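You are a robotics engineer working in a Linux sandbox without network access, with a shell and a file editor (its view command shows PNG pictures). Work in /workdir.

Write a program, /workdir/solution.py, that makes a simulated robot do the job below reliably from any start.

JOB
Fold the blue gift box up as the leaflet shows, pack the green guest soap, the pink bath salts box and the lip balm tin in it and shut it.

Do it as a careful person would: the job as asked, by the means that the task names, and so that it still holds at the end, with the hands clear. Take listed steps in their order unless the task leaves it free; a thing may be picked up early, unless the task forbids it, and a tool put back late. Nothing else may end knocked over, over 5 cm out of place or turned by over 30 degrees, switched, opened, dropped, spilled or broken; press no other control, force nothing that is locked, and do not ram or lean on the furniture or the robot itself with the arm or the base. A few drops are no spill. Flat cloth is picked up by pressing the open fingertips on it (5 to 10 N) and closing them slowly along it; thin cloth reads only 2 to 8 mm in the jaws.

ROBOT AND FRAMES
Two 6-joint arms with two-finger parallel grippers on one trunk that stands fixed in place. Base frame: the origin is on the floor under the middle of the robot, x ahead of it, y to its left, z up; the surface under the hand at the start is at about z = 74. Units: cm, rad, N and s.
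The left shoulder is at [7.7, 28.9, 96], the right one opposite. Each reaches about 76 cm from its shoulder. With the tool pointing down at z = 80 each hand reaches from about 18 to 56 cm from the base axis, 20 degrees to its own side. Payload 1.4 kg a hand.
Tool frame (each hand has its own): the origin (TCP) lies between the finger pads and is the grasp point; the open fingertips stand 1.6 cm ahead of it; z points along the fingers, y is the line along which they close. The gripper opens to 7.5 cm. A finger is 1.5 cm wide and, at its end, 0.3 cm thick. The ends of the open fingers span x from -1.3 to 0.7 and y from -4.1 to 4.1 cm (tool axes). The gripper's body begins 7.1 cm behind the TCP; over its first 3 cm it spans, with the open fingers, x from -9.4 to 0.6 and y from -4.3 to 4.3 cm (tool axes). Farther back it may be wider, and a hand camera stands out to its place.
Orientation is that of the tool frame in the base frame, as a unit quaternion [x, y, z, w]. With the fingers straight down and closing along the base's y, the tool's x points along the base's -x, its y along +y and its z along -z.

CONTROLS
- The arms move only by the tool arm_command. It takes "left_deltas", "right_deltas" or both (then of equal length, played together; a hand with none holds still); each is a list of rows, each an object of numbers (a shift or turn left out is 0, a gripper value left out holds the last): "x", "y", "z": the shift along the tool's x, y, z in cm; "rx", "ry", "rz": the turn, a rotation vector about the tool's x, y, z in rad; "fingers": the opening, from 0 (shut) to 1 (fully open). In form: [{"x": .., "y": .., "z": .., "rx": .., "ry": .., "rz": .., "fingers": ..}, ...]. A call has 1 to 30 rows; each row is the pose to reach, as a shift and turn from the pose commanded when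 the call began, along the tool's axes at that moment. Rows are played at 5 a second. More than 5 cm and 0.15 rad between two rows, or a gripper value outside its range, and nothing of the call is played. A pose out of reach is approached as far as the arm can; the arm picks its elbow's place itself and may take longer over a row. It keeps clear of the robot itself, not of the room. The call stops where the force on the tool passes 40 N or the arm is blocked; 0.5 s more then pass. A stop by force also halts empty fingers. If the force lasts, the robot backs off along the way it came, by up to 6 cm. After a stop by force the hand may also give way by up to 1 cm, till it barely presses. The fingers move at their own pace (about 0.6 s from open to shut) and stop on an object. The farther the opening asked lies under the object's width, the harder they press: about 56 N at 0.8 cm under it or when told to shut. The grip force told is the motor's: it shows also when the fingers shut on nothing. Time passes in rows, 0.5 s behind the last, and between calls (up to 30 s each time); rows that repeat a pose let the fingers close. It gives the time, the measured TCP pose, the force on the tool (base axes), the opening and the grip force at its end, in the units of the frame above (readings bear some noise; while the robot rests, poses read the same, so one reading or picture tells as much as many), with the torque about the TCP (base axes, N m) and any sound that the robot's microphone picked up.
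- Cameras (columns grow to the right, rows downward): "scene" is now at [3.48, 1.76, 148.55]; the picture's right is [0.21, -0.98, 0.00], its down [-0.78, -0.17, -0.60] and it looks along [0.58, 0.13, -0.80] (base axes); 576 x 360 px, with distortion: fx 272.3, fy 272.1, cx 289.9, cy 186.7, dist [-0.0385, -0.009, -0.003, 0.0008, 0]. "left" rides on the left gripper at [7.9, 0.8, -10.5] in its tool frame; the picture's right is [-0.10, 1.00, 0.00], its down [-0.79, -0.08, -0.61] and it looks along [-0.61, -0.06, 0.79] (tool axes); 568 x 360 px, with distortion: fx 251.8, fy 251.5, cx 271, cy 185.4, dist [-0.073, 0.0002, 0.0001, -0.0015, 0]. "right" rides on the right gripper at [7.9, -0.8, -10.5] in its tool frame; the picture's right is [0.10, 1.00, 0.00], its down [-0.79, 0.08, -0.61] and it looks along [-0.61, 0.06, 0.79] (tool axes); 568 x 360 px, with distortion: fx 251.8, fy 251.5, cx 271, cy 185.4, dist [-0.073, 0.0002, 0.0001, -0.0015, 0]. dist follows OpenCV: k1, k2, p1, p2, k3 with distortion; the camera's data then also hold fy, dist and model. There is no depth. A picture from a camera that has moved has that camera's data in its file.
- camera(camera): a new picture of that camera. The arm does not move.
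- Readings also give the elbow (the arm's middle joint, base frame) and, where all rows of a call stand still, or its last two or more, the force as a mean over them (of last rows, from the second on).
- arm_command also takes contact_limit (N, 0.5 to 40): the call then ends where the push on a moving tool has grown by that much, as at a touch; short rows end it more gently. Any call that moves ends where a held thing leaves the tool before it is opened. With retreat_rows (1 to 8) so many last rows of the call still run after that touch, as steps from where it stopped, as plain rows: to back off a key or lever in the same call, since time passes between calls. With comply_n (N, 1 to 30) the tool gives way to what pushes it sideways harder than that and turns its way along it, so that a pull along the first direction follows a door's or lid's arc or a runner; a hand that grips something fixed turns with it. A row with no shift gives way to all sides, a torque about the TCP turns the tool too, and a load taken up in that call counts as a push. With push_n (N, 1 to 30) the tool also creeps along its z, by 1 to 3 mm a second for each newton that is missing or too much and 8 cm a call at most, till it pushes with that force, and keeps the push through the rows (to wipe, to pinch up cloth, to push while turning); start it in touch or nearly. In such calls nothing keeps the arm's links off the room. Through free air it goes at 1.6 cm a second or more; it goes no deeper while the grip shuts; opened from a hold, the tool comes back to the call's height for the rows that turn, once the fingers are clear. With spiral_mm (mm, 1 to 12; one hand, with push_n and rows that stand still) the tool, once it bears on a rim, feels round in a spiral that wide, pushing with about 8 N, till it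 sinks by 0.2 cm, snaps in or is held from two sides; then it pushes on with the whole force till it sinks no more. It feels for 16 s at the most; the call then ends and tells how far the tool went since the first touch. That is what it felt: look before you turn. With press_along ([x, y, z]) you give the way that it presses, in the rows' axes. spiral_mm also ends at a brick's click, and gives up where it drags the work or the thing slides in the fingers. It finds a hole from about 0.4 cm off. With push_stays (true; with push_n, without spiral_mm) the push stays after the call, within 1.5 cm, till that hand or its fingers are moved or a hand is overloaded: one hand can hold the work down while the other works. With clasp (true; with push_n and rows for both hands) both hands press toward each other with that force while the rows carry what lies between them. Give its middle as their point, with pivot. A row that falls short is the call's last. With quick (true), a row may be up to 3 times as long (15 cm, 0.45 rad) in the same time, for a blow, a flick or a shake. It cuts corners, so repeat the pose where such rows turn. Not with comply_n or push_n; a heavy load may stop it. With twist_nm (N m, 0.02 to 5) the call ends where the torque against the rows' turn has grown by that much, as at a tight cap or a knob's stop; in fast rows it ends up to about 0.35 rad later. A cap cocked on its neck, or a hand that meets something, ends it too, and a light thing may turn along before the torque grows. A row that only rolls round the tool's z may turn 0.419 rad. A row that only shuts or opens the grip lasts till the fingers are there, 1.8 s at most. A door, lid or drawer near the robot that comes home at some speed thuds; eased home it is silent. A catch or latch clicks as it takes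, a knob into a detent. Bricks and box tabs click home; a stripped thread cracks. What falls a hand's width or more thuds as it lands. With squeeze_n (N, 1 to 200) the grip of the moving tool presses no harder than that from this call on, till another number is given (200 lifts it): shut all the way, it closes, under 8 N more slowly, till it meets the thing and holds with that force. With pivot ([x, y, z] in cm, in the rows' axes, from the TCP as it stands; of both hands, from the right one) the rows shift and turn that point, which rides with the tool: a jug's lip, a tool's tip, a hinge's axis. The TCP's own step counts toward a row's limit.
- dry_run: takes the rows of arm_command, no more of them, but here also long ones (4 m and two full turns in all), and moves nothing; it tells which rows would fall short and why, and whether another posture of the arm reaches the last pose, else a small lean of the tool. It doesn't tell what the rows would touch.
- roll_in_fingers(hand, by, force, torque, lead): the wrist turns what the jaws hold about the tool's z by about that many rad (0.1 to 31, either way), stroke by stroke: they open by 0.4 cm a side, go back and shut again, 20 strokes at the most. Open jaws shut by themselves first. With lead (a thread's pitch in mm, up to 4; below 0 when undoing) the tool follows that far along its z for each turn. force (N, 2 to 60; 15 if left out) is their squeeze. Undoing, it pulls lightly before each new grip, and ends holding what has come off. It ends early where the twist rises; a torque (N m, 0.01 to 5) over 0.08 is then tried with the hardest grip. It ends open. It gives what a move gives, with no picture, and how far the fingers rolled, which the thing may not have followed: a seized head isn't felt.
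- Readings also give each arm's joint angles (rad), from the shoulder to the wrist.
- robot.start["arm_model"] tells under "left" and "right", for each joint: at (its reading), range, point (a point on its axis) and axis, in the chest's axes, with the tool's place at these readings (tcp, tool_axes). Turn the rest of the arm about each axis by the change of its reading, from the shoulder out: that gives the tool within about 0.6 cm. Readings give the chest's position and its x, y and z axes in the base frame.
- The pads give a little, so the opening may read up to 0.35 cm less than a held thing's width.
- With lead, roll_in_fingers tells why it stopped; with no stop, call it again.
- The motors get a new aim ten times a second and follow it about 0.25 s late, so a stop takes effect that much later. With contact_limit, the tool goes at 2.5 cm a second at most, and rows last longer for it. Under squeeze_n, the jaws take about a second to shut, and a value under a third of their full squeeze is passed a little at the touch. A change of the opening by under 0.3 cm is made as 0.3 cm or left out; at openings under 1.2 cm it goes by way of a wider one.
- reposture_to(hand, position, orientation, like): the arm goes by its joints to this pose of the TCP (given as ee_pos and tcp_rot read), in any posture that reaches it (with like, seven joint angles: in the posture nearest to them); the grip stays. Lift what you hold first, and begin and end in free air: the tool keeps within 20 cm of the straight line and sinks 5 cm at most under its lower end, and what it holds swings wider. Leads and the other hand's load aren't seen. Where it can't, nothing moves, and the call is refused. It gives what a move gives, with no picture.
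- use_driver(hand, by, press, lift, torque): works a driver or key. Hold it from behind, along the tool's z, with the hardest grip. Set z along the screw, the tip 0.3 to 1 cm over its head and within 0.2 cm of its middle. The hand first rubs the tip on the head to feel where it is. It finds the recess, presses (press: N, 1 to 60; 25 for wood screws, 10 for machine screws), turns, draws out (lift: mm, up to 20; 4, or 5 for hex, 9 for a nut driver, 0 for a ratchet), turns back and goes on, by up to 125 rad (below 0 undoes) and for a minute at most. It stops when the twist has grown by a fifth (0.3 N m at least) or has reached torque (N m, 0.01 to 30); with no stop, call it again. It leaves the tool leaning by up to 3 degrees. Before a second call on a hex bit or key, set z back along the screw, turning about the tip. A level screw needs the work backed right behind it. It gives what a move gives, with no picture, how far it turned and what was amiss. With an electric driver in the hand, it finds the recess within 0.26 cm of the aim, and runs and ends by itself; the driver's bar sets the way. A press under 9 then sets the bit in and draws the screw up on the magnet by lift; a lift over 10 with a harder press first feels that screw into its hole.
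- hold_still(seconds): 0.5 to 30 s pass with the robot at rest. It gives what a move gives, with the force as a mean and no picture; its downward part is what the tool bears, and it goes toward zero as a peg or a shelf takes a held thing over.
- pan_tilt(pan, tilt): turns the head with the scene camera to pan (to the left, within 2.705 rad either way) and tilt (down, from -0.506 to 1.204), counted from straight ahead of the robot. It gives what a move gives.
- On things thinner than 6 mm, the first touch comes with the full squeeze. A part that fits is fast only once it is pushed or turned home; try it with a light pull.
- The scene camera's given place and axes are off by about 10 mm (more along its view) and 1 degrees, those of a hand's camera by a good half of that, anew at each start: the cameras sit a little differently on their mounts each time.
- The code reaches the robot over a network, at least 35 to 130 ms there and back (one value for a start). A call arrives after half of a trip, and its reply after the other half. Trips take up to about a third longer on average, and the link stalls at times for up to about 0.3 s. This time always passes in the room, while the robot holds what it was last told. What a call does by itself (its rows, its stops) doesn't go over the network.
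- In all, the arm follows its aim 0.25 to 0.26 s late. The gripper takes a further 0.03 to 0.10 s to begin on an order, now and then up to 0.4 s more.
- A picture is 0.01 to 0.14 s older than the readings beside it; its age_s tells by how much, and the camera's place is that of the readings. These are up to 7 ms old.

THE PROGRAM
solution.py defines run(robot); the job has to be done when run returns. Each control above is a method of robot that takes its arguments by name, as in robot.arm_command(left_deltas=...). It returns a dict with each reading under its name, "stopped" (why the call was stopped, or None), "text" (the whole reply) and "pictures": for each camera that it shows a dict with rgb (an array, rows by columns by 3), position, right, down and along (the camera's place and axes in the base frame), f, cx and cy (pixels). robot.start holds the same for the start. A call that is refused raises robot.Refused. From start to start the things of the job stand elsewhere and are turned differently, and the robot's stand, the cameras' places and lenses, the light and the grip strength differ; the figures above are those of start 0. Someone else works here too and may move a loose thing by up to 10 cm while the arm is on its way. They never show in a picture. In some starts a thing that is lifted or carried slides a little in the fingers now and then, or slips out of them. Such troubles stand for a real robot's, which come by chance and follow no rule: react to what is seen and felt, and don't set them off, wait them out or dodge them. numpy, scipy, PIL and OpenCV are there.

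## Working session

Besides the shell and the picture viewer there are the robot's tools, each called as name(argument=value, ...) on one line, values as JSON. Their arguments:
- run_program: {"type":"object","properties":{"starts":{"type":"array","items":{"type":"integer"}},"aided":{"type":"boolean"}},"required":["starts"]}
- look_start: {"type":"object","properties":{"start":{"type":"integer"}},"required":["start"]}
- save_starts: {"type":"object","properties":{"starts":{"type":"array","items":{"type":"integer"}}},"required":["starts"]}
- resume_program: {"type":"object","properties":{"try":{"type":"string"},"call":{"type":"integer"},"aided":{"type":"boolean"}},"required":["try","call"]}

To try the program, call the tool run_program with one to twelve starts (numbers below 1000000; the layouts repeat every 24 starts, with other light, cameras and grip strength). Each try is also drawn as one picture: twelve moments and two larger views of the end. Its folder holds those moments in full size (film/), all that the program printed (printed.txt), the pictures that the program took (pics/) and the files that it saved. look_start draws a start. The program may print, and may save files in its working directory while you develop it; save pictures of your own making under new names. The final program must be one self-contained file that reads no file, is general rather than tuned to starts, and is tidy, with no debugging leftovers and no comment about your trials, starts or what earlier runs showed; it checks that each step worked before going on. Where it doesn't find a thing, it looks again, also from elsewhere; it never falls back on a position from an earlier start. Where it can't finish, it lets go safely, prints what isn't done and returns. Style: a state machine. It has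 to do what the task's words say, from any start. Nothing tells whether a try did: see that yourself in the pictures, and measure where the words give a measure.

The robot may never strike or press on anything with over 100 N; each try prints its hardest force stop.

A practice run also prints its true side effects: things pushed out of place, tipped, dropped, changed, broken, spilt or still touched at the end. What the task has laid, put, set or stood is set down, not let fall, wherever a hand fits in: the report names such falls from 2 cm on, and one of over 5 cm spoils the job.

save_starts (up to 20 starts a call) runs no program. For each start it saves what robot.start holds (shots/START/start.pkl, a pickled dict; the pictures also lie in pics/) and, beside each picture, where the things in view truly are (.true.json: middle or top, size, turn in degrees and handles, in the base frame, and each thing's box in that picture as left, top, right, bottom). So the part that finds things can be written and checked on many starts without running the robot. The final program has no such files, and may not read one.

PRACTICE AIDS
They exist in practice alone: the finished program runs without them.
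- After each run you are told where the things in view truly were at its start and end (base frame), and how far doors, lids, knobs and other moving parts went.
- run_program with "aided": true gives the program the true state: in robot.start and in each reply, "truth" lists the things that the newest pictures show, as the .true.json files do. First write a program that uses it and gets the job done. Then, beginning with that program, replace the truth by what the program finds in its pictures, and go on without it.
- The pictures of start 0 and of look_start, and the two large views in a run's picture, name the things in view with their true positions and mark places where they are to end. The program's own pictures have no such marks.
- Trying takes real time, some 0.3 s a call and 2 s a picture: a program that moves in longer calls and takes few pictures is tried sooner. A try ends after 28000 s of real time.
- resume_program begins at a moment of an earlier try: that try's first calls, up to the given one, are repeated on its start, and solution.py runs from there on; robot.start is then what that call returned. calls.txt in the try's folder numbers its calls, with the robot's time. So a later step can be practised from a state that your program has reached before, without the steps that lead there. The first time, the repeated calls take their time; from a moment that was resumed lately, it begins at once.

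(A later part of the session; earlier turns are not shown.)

View /tmp/m0.png

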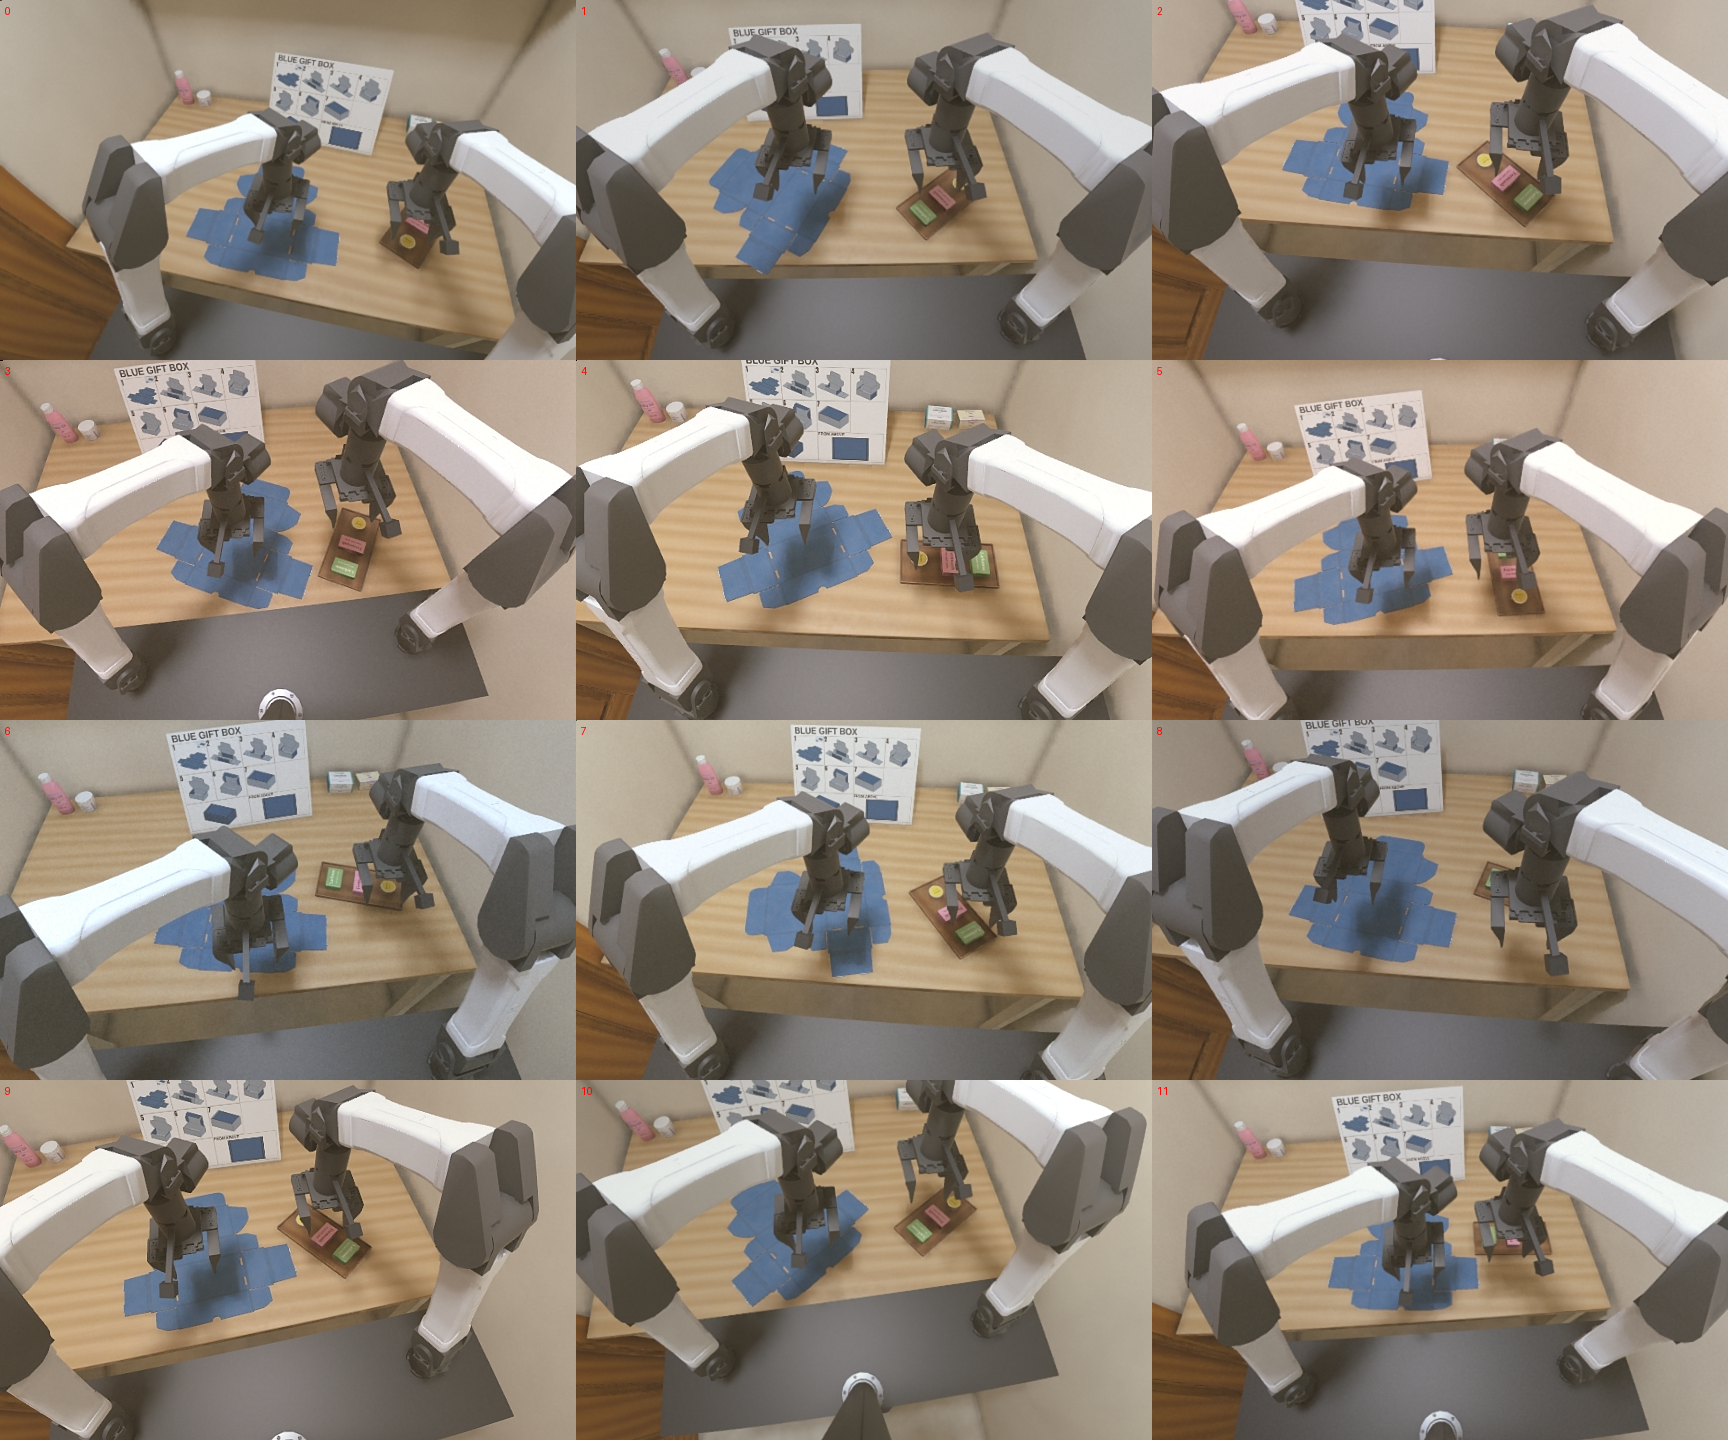

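View /tmp/m1.png

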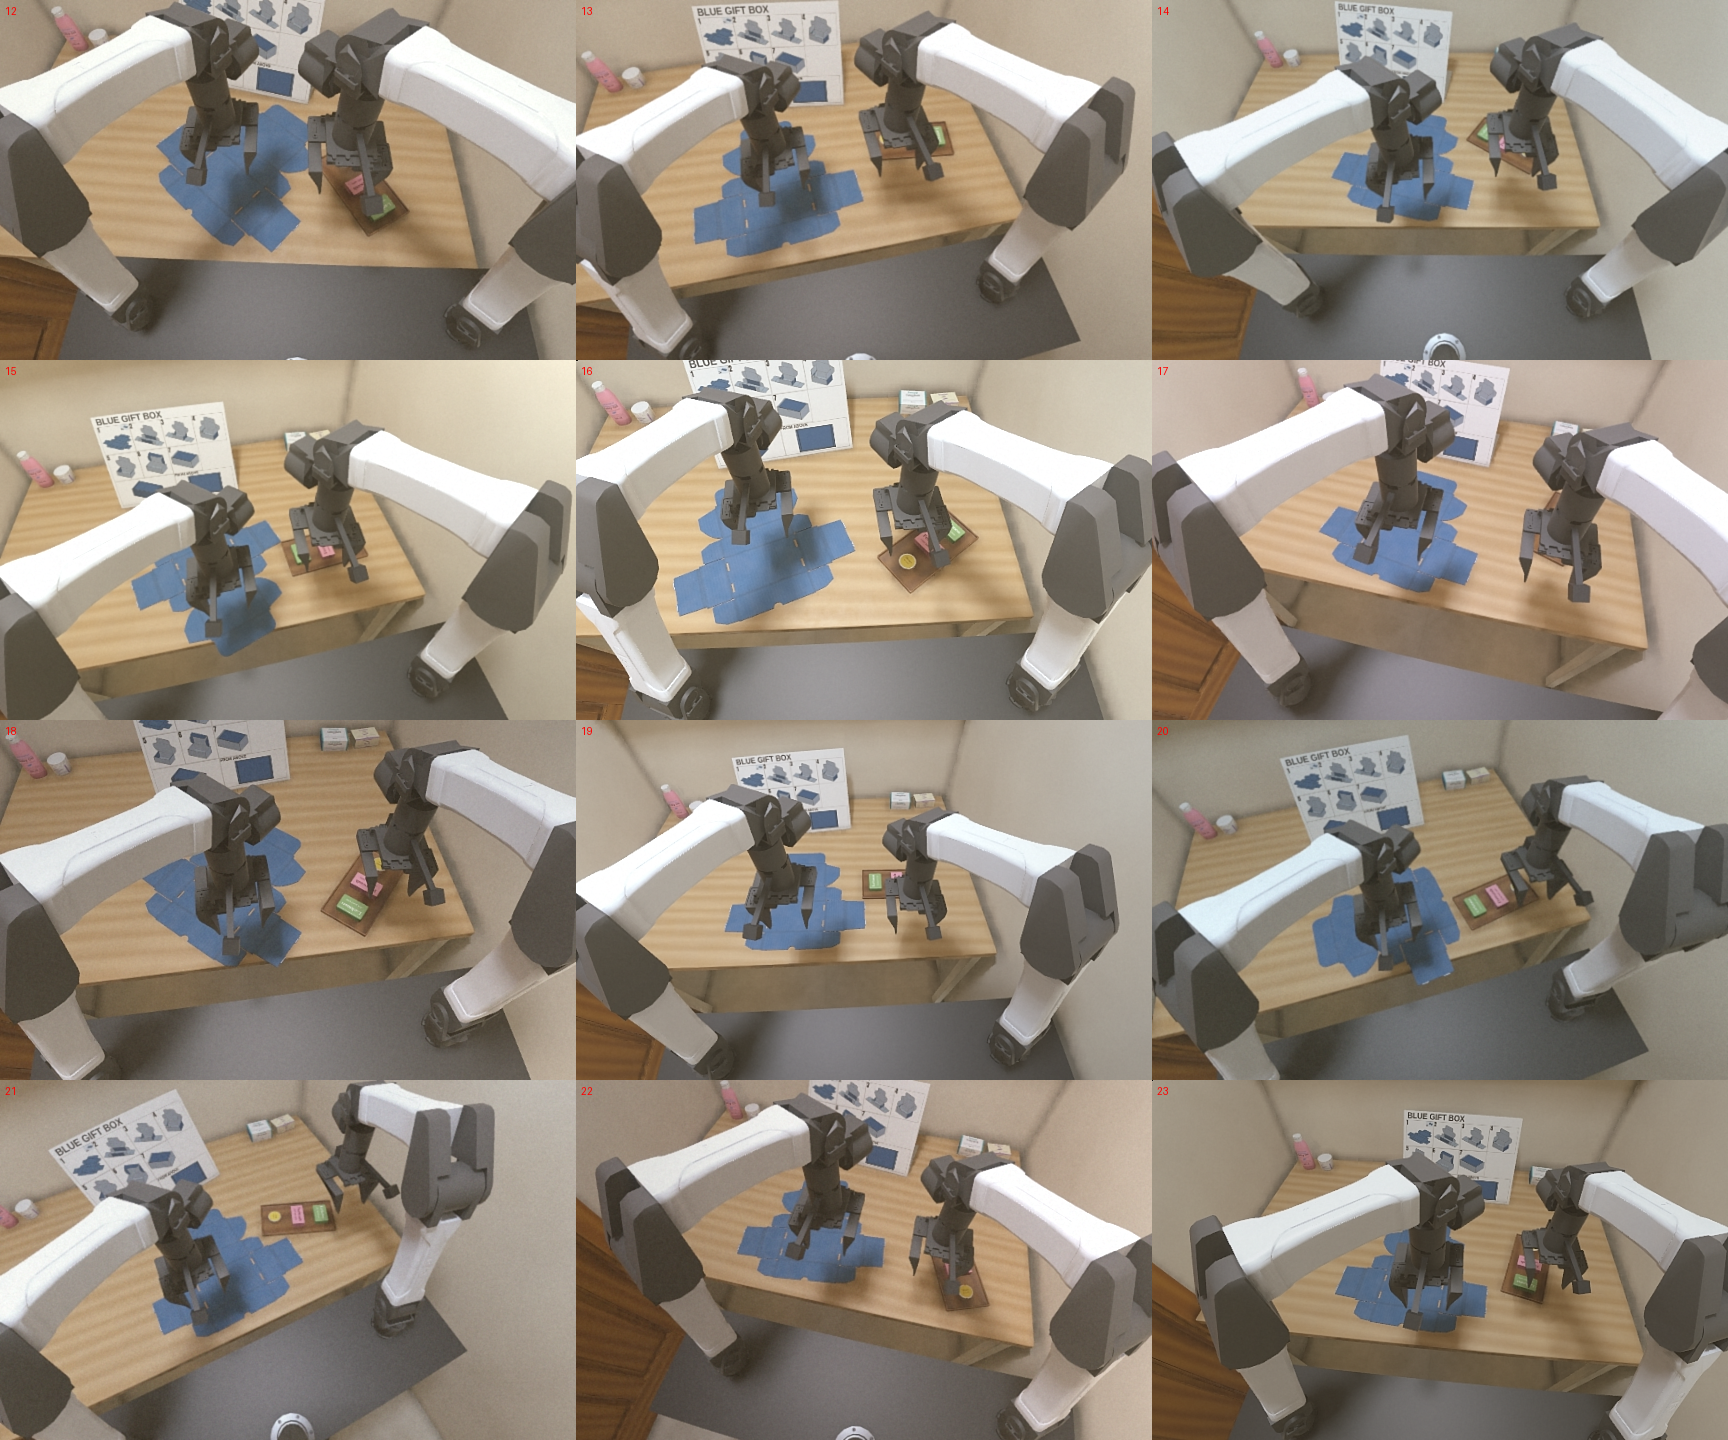

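```bash
mkdir -p /workdir/dev; cd /workdir; cat > dev/lib0.py <<'E'
import numpy as np, cv2, json, pickle
from scipy.spatial.transform import Rotation as Rot
from PIL import Image
DOWN=np.array([[-1.,0,0],[0,1,0],[0,0,-1]])
def Rz(a): return Rot.from_euler('z',a,degrees=True).as_matrix()
def Ry(a): return Rot.from_euler('y',a,degrees=True).as_matrix()
def Rx(a): return Rot.from_euler('x',a,degrees=True).as_matrix()
class Arms:
    def __init__(s,robot):
        s.r=robot; s.last=robot.start
        s.cmd={h:s.meas(h) for h in('left','right')}
    def meas(s,h): return np.array(s.last[h+'_ee_pos'],float),Rot.from_quat(s.last[h+'_tcp_rot']).as_matrix()
    def go(s,step=4.0,rstep=0.14,kw={},**goals):
        n=1
        for h,g in goals.items():
            p0,R0=s.cmd[h]
            n=max(n,int(np.ceil(np.linalg.norm(np.array(g[0])-p0)/step)),int(np.ceil(Rot.from_matrix(R0.T@g[1]).magnitude()/rstep)))
        args={}
        for h,g in goals.items():
            p0,R0=s.cmd[h]; d=R0.T@(np.array(g[0])-p0); rv=Rot.from_matrix(R0.T@g[1]).as_rotvec()
            rows=[]
            for i in range(1,n+1):
                t=i/n; row=dict(zip(('x','y','z','rx','ry','rz'),map(float,np.r_[d*t,rv*t])))
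                if len(g)>2: row['fingers']=g[2]
                rows.append(row)
            args[h+'_deltas']=rows; s.cmd[h]=(np.array(g[0],float),g[1])
        s.last=s.r.arm_command(**args,**kw)
        for h in goals:
            p,R=s.meas(h)
            print(h,'cmd',np.round(s.cmd[h][0],2),'err',np.round(p-s.cmd[h][0],2),'rot',np.round(np.degrees(Rot.from_matrix(R@s.cmd[h][1].T).as_rotvec()),1),'F',s.last[h+'_wrist_force'],s.last['stopped'])
        return s.last
E
cat dev/lib0.py > solution.py; cat >> solution.py <<'E'
def run(robot):
    A=Arms(robot)
    print(robot.start.keys()); 
    for t in robot.start['truth']: print(t)
    r=A.go(left=([25,45,105],DOWN),right=([25,-45,105],DOWN))
    print(r['text'],r.keys(),r['pictures'].keys())
    r=robot.pan_tilt(pan=0.1,tilt=1.0); print(r['text'])
    r=robot.camera(camera='scene'); print(r['text'])
    for t in r['truth']: print(t)
    A.go(left=([45,12,100],DOWN))
    robot.camera(camera='left')
    A.go(left=([72,12,102],Ry(-35)@DOWN))
    robot.camera(camera='left')
    A.go(left=([76,16,98],Ry(-35)@DOWN))
    robot.camera(camera='left')
    A.go(left=([76,4,98],Ry(-35)@DOWN))
    robot.camera(camera='left')
E
```

```text
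(no output)
```

run_program(starts=[6], aided=true)

```text
start 6: the program ran to its end; ended at 10 s after 11 calls; force stops 0; side effects: none; picture: runs/004_start6/film.png
truly, at the start (base frame, cm): blue gift box middle [46.0, 7.2, 74.1], turned -99.0 degrees; green guest soap middle [59.0, -20.7, 75.4], turned -19.0 degrees; blue gift box inside top [46.4, 7.1, 74.3], turned -99.0 degrees; pink bath salts box middle [56.5, -28.1, 75.4], turned -19.0 degrees; lip balm tin middle [54.0, -35.5, 75.3], turned -19.0 degrees; blue gift box right front ear middle [35.3, -3.4, 74.1], turned to -0.0 degrees (shut 90.0, open 0.0); blue gift box front wall middle [37.1, 8.6, 74.1], turned to 0.0 degrees (shut 90.0, open 0.0); blue gift box right inner wall middle [42.9, -12.5, 74.1], turned to 0.0 degrees (shut 90.0, open 0.0); blue gift box right wall top middle [43.4, -9.1, 74.1], turned to 0.0 degrees (shut 90.0, open 0.0); blue gift box right outer wall middle [44.0, -5.7, 74.1], turned to -0.0 degrees (shut 90.0, open 0.0); wooden gift tray middle [56.5, -28.1, 74.5], turned -19.0 degrees; blue gift box left front ear middle [39.0, 20.5, 74.1], turned to -0.0 degrees (shut 90.0, open 0.0); blue gift box right back ear middle [52.9, -6.2, 74.1], turned to 0.0 degrees (shut 90.0, open 0.0); blue gift box left outer wall middle [48.0, 20.0, 74.1], turned to -0.0 degrees (shut 90.0, open 0.0); blue gift box back wall middle [54.9, 5.8, 74.1], turned to -0.0 degrees (shut 90.0, open 0.0); blue gift box left wall top middle [48.5, 23.5, 74.1], turned to 0.0 degrees (shut 90.0, open 0.0)
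truly, at the end (base frame, cm): blue gift box middle [46.0, 7.2, 74.1], turned -99.0 degrees; green guest soap middle [59.0, -20.7, 75.4], turned -19.0 degrees; blue gift box inside top [46.4, 7.1, 74.3], turned -99.0 degrees; pink bath salts box middle [56.5, -28.1, 75.4], turned -19.0 degrees; lip balm tin middle [54.0, -35.5, 75.3], turned -19.0 degrees; blue gift box back wall middle [54.9, 5.8, 74.1], turned to -0.0 degrees (shut 90.0, open 0.0); blue gift box left back ear middle [56.7, 17.8, 74.1], turned to 0.0 degrees (shut 90.0, open 0.0); blue gift box left outer wall middle [48.0, 20.0, 74.1], turned to -0.0 degrees (shut 90.0, open 0.0); blue gift box front wall middle [37.1, 8.6, 74.1], turned to 0.0 degrees (shut 90.0, open 0.0); blue gift box lid middle [63.7, 4.4, 74.1], turned to -0.0 degrees (shut 90.0, open 0.0); blue gift box left wall top middle [48.5, 23.5, 74.1], turned to 0.0 degrees (shut 90.0, open 0.0); blue gift box right back ear middle [52.9, -6.2, 74.1], turned to 0.0 degrees (shut 90.0, open 0.0); blue gift box left front ear middle [39.0, 20.5, 74.1], turned to -0.0 degrees (shut 90.0, open 0.0); blue gift box right outer wall middle [44.0, -5.7, 74.1], turned to -0.0 degrees (shut 90.0, open 0.0); blue gift box left lid wing middle [65.5, 15.3, 74.1], turned to 0.0 degrees (shut 90.0, open 0.0); blue gift box left inner wall middle [49.1, 26.9, 74.1], turned to 0.0 degrees (shut 90.0, open 0.0)
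truly, parts that move: blue gift box right front ear turns from 90 (shut) to 0 (open) degrees: -0 at the start, -0 to -0 on the way, -0 at the end; blue gift box front wall turns from 90 (shut) to 0 (open) degrees: 0 at the start, 0 to 0 on the way, 0 at the end; blue gift box right inner wall turns from 90 (shut) to 0 (open) degrees: 0 at the start, 0 to 0 on the way, 0 at the end; blue gift box right wall top turns from 90 (shut) to 0 (open) degrees: 0 at the start, 0 to 0 on the way, 0 at the end; blue gift box right outer wall turns from 90 (shut) to 0 (open) degrees: -0 at the start, -0 to -0 on the way, -0 at the end; blue gift box left front ear turns from 90 (shut) to 0 (open) degrees: -0 at the start, -0 to -0 on the way, -0 at the end; blue gift box right back ear turns from 90 (shut) to 0 (open) degrees: 0 at the start, 0 to 0 on the way, 0 at the end; blue gift box left outer wall turns from 90 (shut) to 0 (open) degrees: -0 at the start, -0 to -0 on the way, -0 at the end
est position: [0.01, 0.0, 96.0]
chest axes: [[1.0, 0.0, 0.0], [0.0, 1.0, 0.0], [0.0, 0.0, 1.0]]
head pan, tilt: [0.098, 1.0]
taken
{'name': 'blue gift box', 'centre': [46.0, 7.2, 74.1], 'size': [19.6, 11.8, 0.3], 'yaw': -99.0, 'tilt': 0, 'foot_top_z': [74.0, 74.3]}
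{'name': 'green guest soap', 'centre': [59.0, -20.7, 75.4], 'size': [7.0, 4.5, 2.0], 'yaw': -19.0, 'tilt': 0, 'foot_top_z': [74.4, 76.4]}
{'name': 'blue gift box inside', 'top': [46.4, 7.1, 74.3], 'size': [15.2, 9.1], 'yaw': -99.0}
{'name': 'pink bath salts box', 'centre': [56.5, -28.1, 75.4], 'size': [7.5, 4.0, 2.0], 'yaw': -19.0, 'tilt': 0, 'foot_top_z': [74.4, 76.4]}
{'name': 'lip balm tin', 'centre': [54.0, -35.5, 75.3], 'size': [4.3, 4.3, 1.9], 'yaw': -19.0, 'tilt': 0, 'foot_top_z': [74.4, 76.3]}
{'name': 'blue gift box left front ear', 'centre': [39.0, 20.5, 74.1], 'handles': [[39.7, 22.5, 74.1]], 'moves': 'turns', 'axis': [0.99, -0.15, 0.0], 'pivot': [38.4, 18.0, 74.1], 'now': -0.0, 'shut_open': [90.0, 0.0]}
{'name': 'blue gift box left inner wall', 'centre': [49.1, 26.9, 74.1], 'handles': [[49.4, 29.2, 74.1]], 'moves': 'turns', 'axis': [0.99, -0.15, 0.0], 'pivot': [48.6, 23.8, 74.1], 'now': 0.0, 'shut_open': [90.0, 0.0]}
{'name': 'blue gift box left wall top', 'centre': [48.5, 23.5, 74.1], 'moves': 'turns', 'axis': [0.99, -0.15, 0.0], 'pivot': [48.5, 23.1, 74.1], 'now': 0.0, 'shut_open': [90.0, 0.0]}
{'name': 'blue gift box left outer wall', 'centre': [48.0, 20.0, 74.1], 'moves': 'turns', 'axis': [0.99, -0.15, 0.0], 'pivot': [47.5, 16.9, 74.1], 'now': -0.0, 'shut_open': [90.0, 0.0]}
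{'name': 'wooden gift tray', 'centre': [56.5, -28.1, 74.5], 'size': [13.0, 25.0, 1.1], 'yaw': -19.0, 'tilt': 0, 'foot_top_z': [74.0, 75.1]}
{'name': 'blue gift box front wall', 'centre': [37.1, 8.6, 74.1], 'moves': 'turns', 'axis': [0.15, 0.99, 0.0], 'pivot': [40.1, 8.1, 74.1], 'now': 0.0, 'shut_open': [90.0, 0.0]}
{'name': 'blue gift box right inner wall', 'centre': [42.9, -12.5, 74.1], 'handles': [[42.5, -14.8, 74.1]], 'moves': 'turns', 'axis': [-0.99, 0.15, 0.0], 'pivot': [43.4, -9.4, 74.1], 'now': 0.0, 'shut_open': [90.0, 0.0]}
left cmd [ 45.  12. 100.] err [-5.23  3.6  -0.33] rot [-0.1 -0.7 -0.1] F [-0.3, 0.2, 0.7] None
left cmd [ 72.  12. 102.] err [-24.03   3.41  -1.67] rot [-0.3 23.  -0.1] F [-1.4, -0.3, -1.0] None
left cmd [76. 16. 98.] err [-25.67   3.58  -3.4 ] rot [ 0.2 23.4  0.1] F [1.4, 0.1, 0.8] None
left cmd [76.  4. 98.] err [-25.76   5.39  -2.79] rot [-0.6 22.1 -0.7] F [-1.3, 1.2, 0.5] None
```

```bash
cd /workdir/runs/004_start6; ls . pics film; cat calls.txt; grep -v "^{'name" printed.txt | cut -c1-400
```

```text
.:
calls.txt
film
film.png
pics
printed.txt
solution.py

film:
00_0s.png
01_0s.png
02_4s.png
03_4s.png
04_4s.png
05_4s.png
06_10s.png
07_10s.png
08_10s.png
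09_10s.png
10_10s.png
11_10s.png

pics:
000_left.json
000_left.png
000_right.json
000_right.png
000_scene.json
000_scene.png
003_scene.json
003_scene.png
005_left.json
005_left.png
007_left.json
007_left.png
009_left.json
009_left.png
012_left.json
012_left.png
1 2.5 s arm_command
2 3.8 s pan_tilt
3 3.8 s camera
4 6.0 s arm_command
5 6.0 s camera
6 7.2 s arm_command
7 7.2 s camera
8 8.2 s arm_command
9 8.3 s camera
10 9.6 s arm_command
11 9.7 s camera
dict_keys(['stopped', 'text', 'time_s', 'left_ee_pos', 'left_tcp_rot', 'left_wrist_force', 'left_ft_torque', 'left_finger_gap', 'left_gripper_force', 'left_joint angles', 'left_elbow', 'right_ee_pos', 'right_tcp_rot', 'right_wrist_force', 'right_ft_torque', 'right_finger_gap', 'right_gripper_force', 'right_joint angles', 'right_elbow', 'chest position', 'chest axes', 'head pan, tilt', 'truth', 'pi
left cmd [ 25.  45. 105.] err [ 0.18 -5.51 -1.55] rot [0.7 0.  0.1] F [-0.7, -0.7, -1.3] None
right cmd [ 25. -45. 105.] err [ 1.81  2.73 -1.77] rot [-0.1  0.5 -0.2] F [0.1, -0.5, -0.4] None
time_s: 2.5
left_ee_pos: [25.18, 39.49, 103.45]
left_tcp_rot: [-0.001, 1.0, 0.006, 0.0]
left_wrist_force: [-0.7, -0.7, -1.3]
left_ft_torque: [-0.01, -0.03, 0.05]
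left_finger_gap: 7.5
left_gripper_force: 0.0
left_joint angles: [-0.375, -0.052, 0.0, 1.66, 1.531, 1.583, -0.374]
left_elbow: [6.59, 30.19, 122.4]
left hand out of reach, approached as far as the arm can: row 10 (row 10: joint 4 at its end (1 is at the shoulder); short by 2.0 cm and 0.0 rad)
right_ee_pos: [26.81, -42.27, 103.23]
right_tcp_rot: [0.002, 1.0, -0.001, -0.004]
right_wrist_force: [0.1, -0.5, -0.4]
right_ft_torque: [-0.01, -0.02, -0.02]
right_finger_gap: 7.5
right_gripper_force: 0.0
right_joint angles: [-0.45, 0.056, 0.0, 1.56, 1.532, 1.576, -0.447]
right_elbow: [9.09, -31.52, 122.41]
right hand out of reach, approached as far as the arm can: row 10 (row 10: joint 4 at its end (1 is at the shoulder); short by 1.2 cm and 0.0 rad)
left joints allow a turn about the tool's z of: [0.698, -1.571]
right joints allow a turn about the tool's z of: [2.443, -1.396]
chest position: [0.01, 0.0, 96.0]
chest axes: [[1.0, 0.0, 0.0], [0.0, 1.0, 0.0], [0.0, 0.0, 1.0]]
head pan, tilt: [-0.119, 1.0] dict_keys(['stopped', 'text', 'time_s', 'left_ee_pos', 'left_tcp_rot', 'left_wrist_force', 'left_ft_torque', 'left_finger_gap', 'left_gripper_force', 'left_joint angles', 'left_elbow', 'left hand out of reach, approached as far as the arm can', 'right_ee_pos', 'right_tcp_rot', 'right_wrist_force', 'right_ft_torque', 'right_finger_gap', 'right_gripper_force', 'right_jo
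time_s: 3.8
left_ee_pos: [25.2, 39.49, 103.45]
left_tcp_rot: [-0.001, 1.0, 0.006, 0.0]
left_wrist_force: [-0.3, 0.0, 0.3]
left_ft_torque: [0.04, -0.02, 0.03]
left_finger_gap: 7.5
left_gripper_force: 0.0
left_joint angles: [-0.375, -0.052, 0.0, 1.66, 1.531, 1.583, -0.374]
left_elbow: [6.59, 30.19, 122.4]
right_ee_pos: [26.81, -42.27, 103.24]
right_tcp_rot: [0.002, 1.0, -0.001, -0.004]
right_wrist_force: [0.1, -0.1, 0.7]
right_ft_torque: [0.02, 0.03, -0.01]
right_finger_gap: 7.5
right_gripper_force: 0.0
right_joint angles: [-0.45, 0.056, 0.0, 1.56, 1.532, 1.576, -0.447]
right_elbow: [9.09, -31.52, 122.41]
chest position: [0.01, 0.0, 96.0]
chest axes: [[1.0, 0.0, 0.0], [0.0, 1.0, 0.0], [0.0, 0.0, 1.0]]
head pan, tilt: [0.098, 1.0]
taken
left cmd [ 45.  12. 100.] err [-5.23  3.6  -0.33] rot [-0.1 -0.7 -0.1] F [-0.3, 0.2, 0.7] None
left cmd [ 72.  12. 102.] err [-24.03   3.41  -1.67] rot [-0.3 23.  -0.1] F [-1.4, -0.3, -1.0] None
left cmd [76. 16. 98.] err [-25.67   3.58  -3.4 ] rot [ 0.2 23.4  0.1] F [1.4, 0.1, 0.8] None
left cmd [76.  4. 98.] err [-25.76   5.39  -2.79] rot [-0.6 22.1 -0.7] F [-1.3, 1.2, 0.5] None
```

View /workdir/runs/004_start6/film.png

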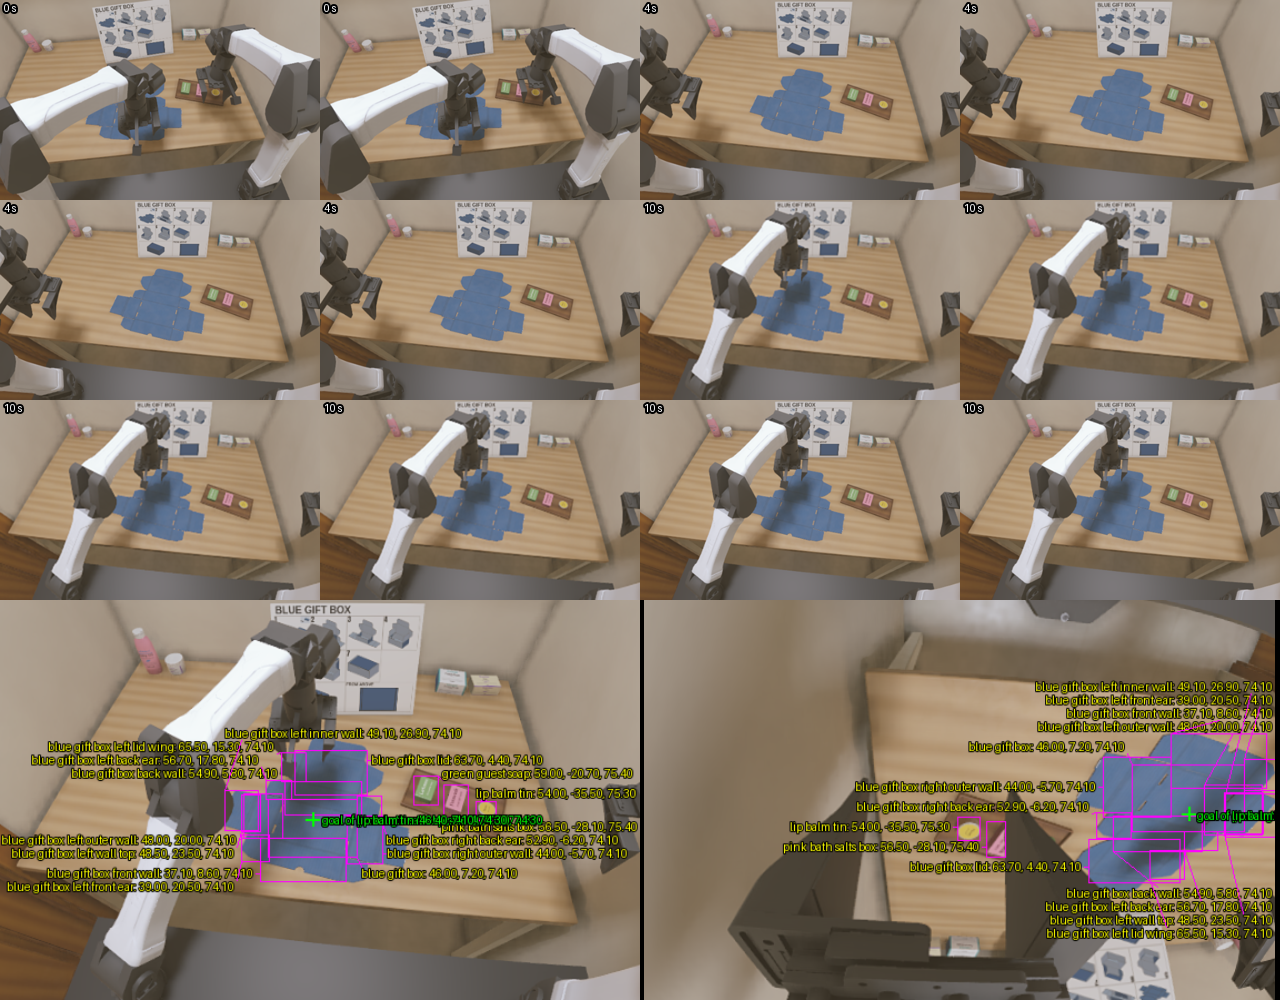

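```bash
cd /workdir; cat > dev/kin.py <<'E'
import numpy as np, pickle
from scipy.spatial.transform import Rotation as Rot
def rodr(a,t):
    K=np.array([[0,-a[2],a[1]],[a[2],0,-a[0]],[-a[1],a[0],0]])
    return np.eye(3)+np.sin(t)*K+(1-np.cos(t))*K@K
class Kin:
    def __init__(s,m,chest=(0,0,96.)):
        k=[0,1,3,4,5,6]
        s.at=np.array(m['at'])[k]; s.rng=np.array(m['range'])[k]
        s.pt=np.array(m['point'])[k]+chest; s.ax=np.array(m['axis'])[k]; s.ax/=np.linalg.norm(s.ax,axis=1)[:,None]
        s.tcp=np.array(m['tcp'])+chest; s.R=Rot.from_matrix(np.array(m['tool_axes']).T).as_matrix()
    def fk(s,q,full=False):
        R=np.eye(3); t=np.zeros(3); P=[];A=[]
        for i in range(6):
            P.append(R@s.pt[i]+t); A.append(R@s.ax[i])
            Ri=rodr(s.ax[i],q[i]-s.at[i]); t=t+R@(s.pt[i]-Ri@s.pt[i]); R=R@Ri
        if full: return R@s.tcp+t,R@s.R,np.array(P),np.array(A)
        return R@s.tcp+t,R@s.R
if __name__=='__main__':
    np.set_printoptions(precision=3,suppress=True)
    for n in (0,6):
      st=pickle.load(open(f'shots/{n}/start.pkl','rb'))
      for h in('left','right'):
        K=Kin(st['arm_model'][h])
        p,R,P,A=K.fk(np.array([0,0,np.pi/2,0,np.pi/2,0]),True)
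        print(h,p,R,P,A,sep='\n')
E
python3 dev/kin.py | head -42; cat runs/004_start6/pics/003_scene.json; python3 -c "
from PIL import Image
im=Image.open('/workdir/runs/004_start6/pics/003_scene.png'); im.crop((170,0,460,270)).resize((1160,1080),Image.BICUBIC).save('/tmp/a.png')"
```

```text
left
[ 56.533  29.997 124.002]
[[-0.  0.  1.]
 [ 0.  1. -0.]
 [-1.  0. -0.]]
[[  6.     30.     91.91 ]
 [  8.     29.992  96.   ]
 [  8.001  29.997 122.403]
 [ 32.497  29.999 128.402]
 [ 39.902  29.993 132.353]
 [ 43.427  29.994 128.406]]
[[ 0.  0. -1.]
 [ 0.  1.  0.]
 [ 0.  1.  0.]
 [ 0.  1. -0.]
 [ 0. -0.  1.]
 [-1.  0.  0.]]
right
[ 56.526 -30.    124.008]
[[ 0. -0.  1.]
 [ 0.  1.  0.]
 [-1.  0.  0.]]
[[  6.    -30.     91.91 ]
 [  7.996 -29.997  96.   ]
 [  7.997 -29.995 122.401]
 [ 32.498 -29.998 128.404]
 [ 39.898 -29.994 132.356]
 [ 43.428 -29.993 128.406]]
[[ 0.  0.  1.]
 [-0.  1.  0.]
 [-0.  1.  0.]
 [-0.  1.  0.]
 [ 0.  0. -1.]
 [ 1.  0.  0.]]
left
[ 56.528  29.999 124.008]
[[ 0.  0.  1.]
 [ 0.  1. -0.]
 [-1.  0.  0.]]
[[  6.     30.     91.91 ]
 [  7.995  29.997  96.   ]
 [  7.999  29.996 122.397]
{"position": [3.14, 0.76, 148.0], "right": [0.0982, -0.9952, 0.0], "down": [-0.8378, -0.0827, -0.5398], "along": [0.5371, 0.053, -0.8418], "f": 311.9, "cx": 289.9, "cy": 186.7, "fy": 311.7, "dist": [-0.0385, -0.009, -0.003, 0.0008, 0], "model": "radial", "age_s": 0.039}
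```

View /tmp/a.png

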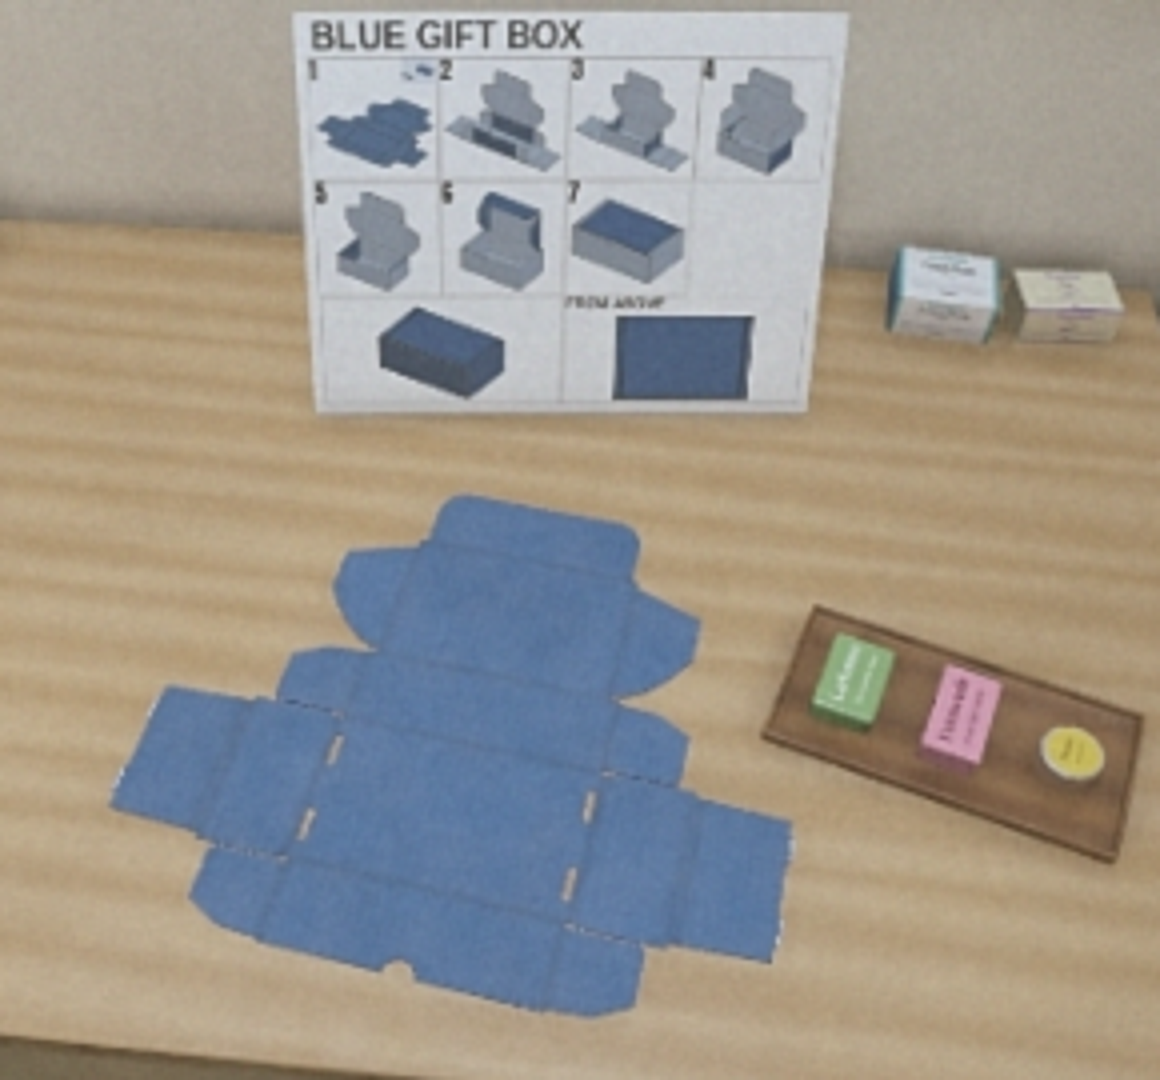

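```bash
cd /workdir; cat > dev/lib1.py <<'E'
import numpy as np, cv2, json, pickle
from scipy.spatial.transform import Rotation as Rot
from PIL import Image
np.set_printoptions(precision=2,suppress=True,linewidth=200)
DOWN=np.array([[-1.,0,0],[0,1,0],[0,0,-1]])
def Rz(a): return Rot.from_euler('z',a,degrees=True).as_matrix()
def Ry(a): return Rot.from_euler('y',a,degrees=True).as_matrix()
def Rx(a): return Rot.from_euler('x',a,degrees=True).as_matrix()
def V(*a): return np.array(a,float)
LO=V(-2.583,-1.536,0.035,-1.536,0.035,-2.059); HI=V(3.019,2.059,3.054,1.536,3.107,2.059)
def ik(h,p,R):
    s=1 if h=='left' else -1
    W=np.asarray(p)-16.63*R[:,2]-4.4*R[:,0]-V(6,30*s,96)
    az=np.arctan2(W[1],W[0]); A=Rz(np.degrees(az)); Rl=A.T@R; z=Rl[:,2]
    yaw=np.arcsin(np.clip(z[1],-1,1)); pit=np.arctan2(-z[2],z[0])
    r=np.hypot(W[0],W[1])-2-7.4*np.cos(pit); hz=W[2]+7.4*np.sin(pit)
    L1,L2=26.4,np.hypot(24.5,6); d=np.hypot(r,hz)
    if d>L1+L2: return None
    a1=np.arctan2(hz,r)+np.arccos(np.clip((L1*L1+d*d-L2*L2)/(2*L1*d),-1,1))
    a2=np.arctan2(hz-L1*np.sin(a1),r-L1*np.cos(a1))-np.arctan2(6,24.5)
    q2=np.pi/2-a1; q3=-a2-q2+np.pi/2; q4=pit+a2
    B=Ry(np.degrees(pit))@Rz(np.degrees(yaw)); M=B.T@Rl
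    roll=np.arctan2(M[2,1],M[1,1])
    return V(-s*az,q2,q3,q4,np.pi/2+s*yaw,-s*roll)
def margin(h,p,R):
    q=ik(h,p,R)
    if q is None: return -9
    hi=HI.copy(); hi[2]=3.2; lo=LO.copy(); lo[2]=0.25+0.25
    return min((q-lo).min(),(hi-q).min())
class Arms:
    def __init__(s,robot,cmd=None):
        s.r=robot; s.last=robot.start; s.quiet=False
        s.cmd={h:s.meas(h) for h in('left','right')}
        if cmd: s.cmd=cmd
    def meas(s,h): return np.array(s.last[h+'_ee_pos'],float),Rot.from_quat(s.last[h+'_tcp_rot']).as_matrix()
    def path(s,kw={},**paths):
        n=max(len(v) for v in paths.values())
        for k in range(0,n,30):
            args={}
            for h,P in paths.items():
                p0,R0=s.cmd[h]; rows=[]
                for i in range(k,min(n,k+30)):
                    g=P[min(i,len(P)-1)]
                    if margin(h,g[0],g[1])<0: print('UNREACH',h,g[0],ik(h,g[0],g[1]))
                    row=dict(zip(('x','y','z','rx','ry','rz'),map(float,np.r_[R0.T@(np.array(g[0])-p0),Rot.from_matrix(R0.T@g[1]).as_rotvec()])))
                    if len(g)>2 and g[2] is not None: row['fingers']=float(g[2])
                    rows.append(row)
                args[h+'_deltas']=rows; s.cmd[h]=(np.array(g[0],float),g[1])
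            s.last=s.r.arm_command(**args,**kw)
        for h in paths:
            p,R=s.meas(h)
            if not s.quiet: print(h[0],'cmd',s.cmd[h][0],'err',p-s.cmd[h][0],'rot',np.round(np.degrees(Rot.from_matrix(R@s.cmd[h][1].T).as_rotvec()),1),'F',s.last[h+'_wrist_force'],'gap',s.last[h+'_finger_gap'],s.last['stopped'] or '')
        for k in s.last:
            if 'reach' in k or 'sound' in k or 'hear' in k: print('  !!',k,s.last[k])
        return s.last
    def go(s,step=4.0,rstep=0.14,kw={},**goals):
        n=1
        for h,g in goals.items():
            p0,R0=s.cmd[h]
            n=max(n,int(np.ceil(np.linalg.norm(np.array(g[0])-p0)/step)),int(np.ceil(Rot.from_matrix(R0.T@g[1]).magnitude()/rstep)))
        P={}
        for h,g in goals.items():
            p0,R0=s.cmd[h]; rv=Rot.from_matrix(R0.T@g[1]).as_rotvec()
            P[h]=[(p0+(np.array(g[0])-p0)*i/n,R0@Rot.from_rotvec(rv*i/n).as_matrix(),g[2] if len(g)>2 else None) for i in range(1,n+1)]
        return s.path(kw,**P)
    def look(s,cam,angles=True):
        r=s.r.camera(camera=cam)
        if angles and 'truth' in r:
            print('   ',cam,{t['name'].replace('blue gift box ','').replace('right','R').replace('left','L'):t['now'] for t in r['truth'] if 'now' in t and abs(t['now'])>0.6},[(t['centre'],t['yaw'],t['tilt']) for t in r['truth'] if t['name']=='blue gift box'])
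        return r
E
cat > /tmp/t.py <<'E'
import sys; sys.path.insert(0,'dev')
from lib1 import *
from kin import Kin
st=pickle.load(open('shots/0/start.pkl','rb'))
for h in('left','right'):
    K=Kin(st['arm_model'][h])
    for i in range(3):
        q=V(.3,.5,1.4,.7,1.57,0)+np.random.uniform(-.6,.6,6)
        print(q,ik(h,*K.fk(q)))
for p,R in [([68,12,96],Ry(-50)@DOWN),([72,14,95],Ry(-60)@DOWN),([22,40,98],DOWN)]: print(ik('left',V(*p),R))
E
python3 /tmp/t.py
```

```text
[-0.24  0.36  1.21  0.32  1.8   0.32] [-0.24  0.36  1.21  0.32  1.8   0.32]
[ 0.79  0.19  1.9   1.03  1.84 -0.14] [ 0.79  0.19  1.9   1.03  1.84 -0.14]
[-0.02  0.47  1.91  0.19  1.51  0.04] [-0.02  0.47  1.91  0.19  1.51  0.04]
[ 0.77  0.98  0.9   0.21  1.74 -0.06] [ 0.77  0.98  0.9   0.21  1.74 -0.06]
[ 0.63  0.49  0.92  1.28  1.05 -0.46] [ 0.63  0.49  0.92  1.29  1.05 -0.46]
[-0.25 -0.04  1.22  0.61  0.99  0.4 ] [-0.25 -0.04  1.22  0.61  0.99  0.4 ]
[0.33 1.07 0.49 0.74 1.82 0.22]
[0.29 1.03 0.73 0.35 1.82 0.15]
[-0.46 -0.17  1.98  1.33  1.57 -0.46]
```

```bash
cd /workdir; cat dev/lib1.py > solution.py; cat >> solution.py <<'E'
def run(robot):
    A=Arms(robot)
    A.go(left=([22,40,98],DOWN),right=([22,-40,98],DOWN))
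    robot.pan_tilt(pan=0.2,tilt=1.0); A.look('scene')
    A.go(left=([64,18,96],Ry(-60)@DOWN)); A.look('left')
    A.go(left=([68,18,92],Ry(-60)@DOWN)); A.look('left')
    # blank close-ups
    A.go(left=([42,30,86],Ry(-10)@DOWN)); A.look('left')
    A.go(left=([42,22,82],Ry(-10)@DOWN)); A.look('left')
    A.go(left=([34,14,82],Ry(-10)@DOWN)); A.look('left')
    A.go(left=([56,20,84],Ry(-10)@DOWN)); A.look('left')
    A.go(left=([42,12,84],DOWN,0.0),right=([42,-6,82],Rz(80)@Ry(-60)@DOWN,1.0)); A.look('right')
    A.go(left=([42,12,84],Rz(-80)@DOWN,0.5)); A.look('right'); A.look('scene')
    A.go(left=([42,12,79],DOWN,0.0)); 
    for z in (77,76.5,76,75.5,75,74.5,74,73.5,74.5,75.5,76.5):
        A.go(left=([42,12,z],DOWN,0.0))
        if z in(76,73.5): A.look('right')
E
```

```text
(no output)
```

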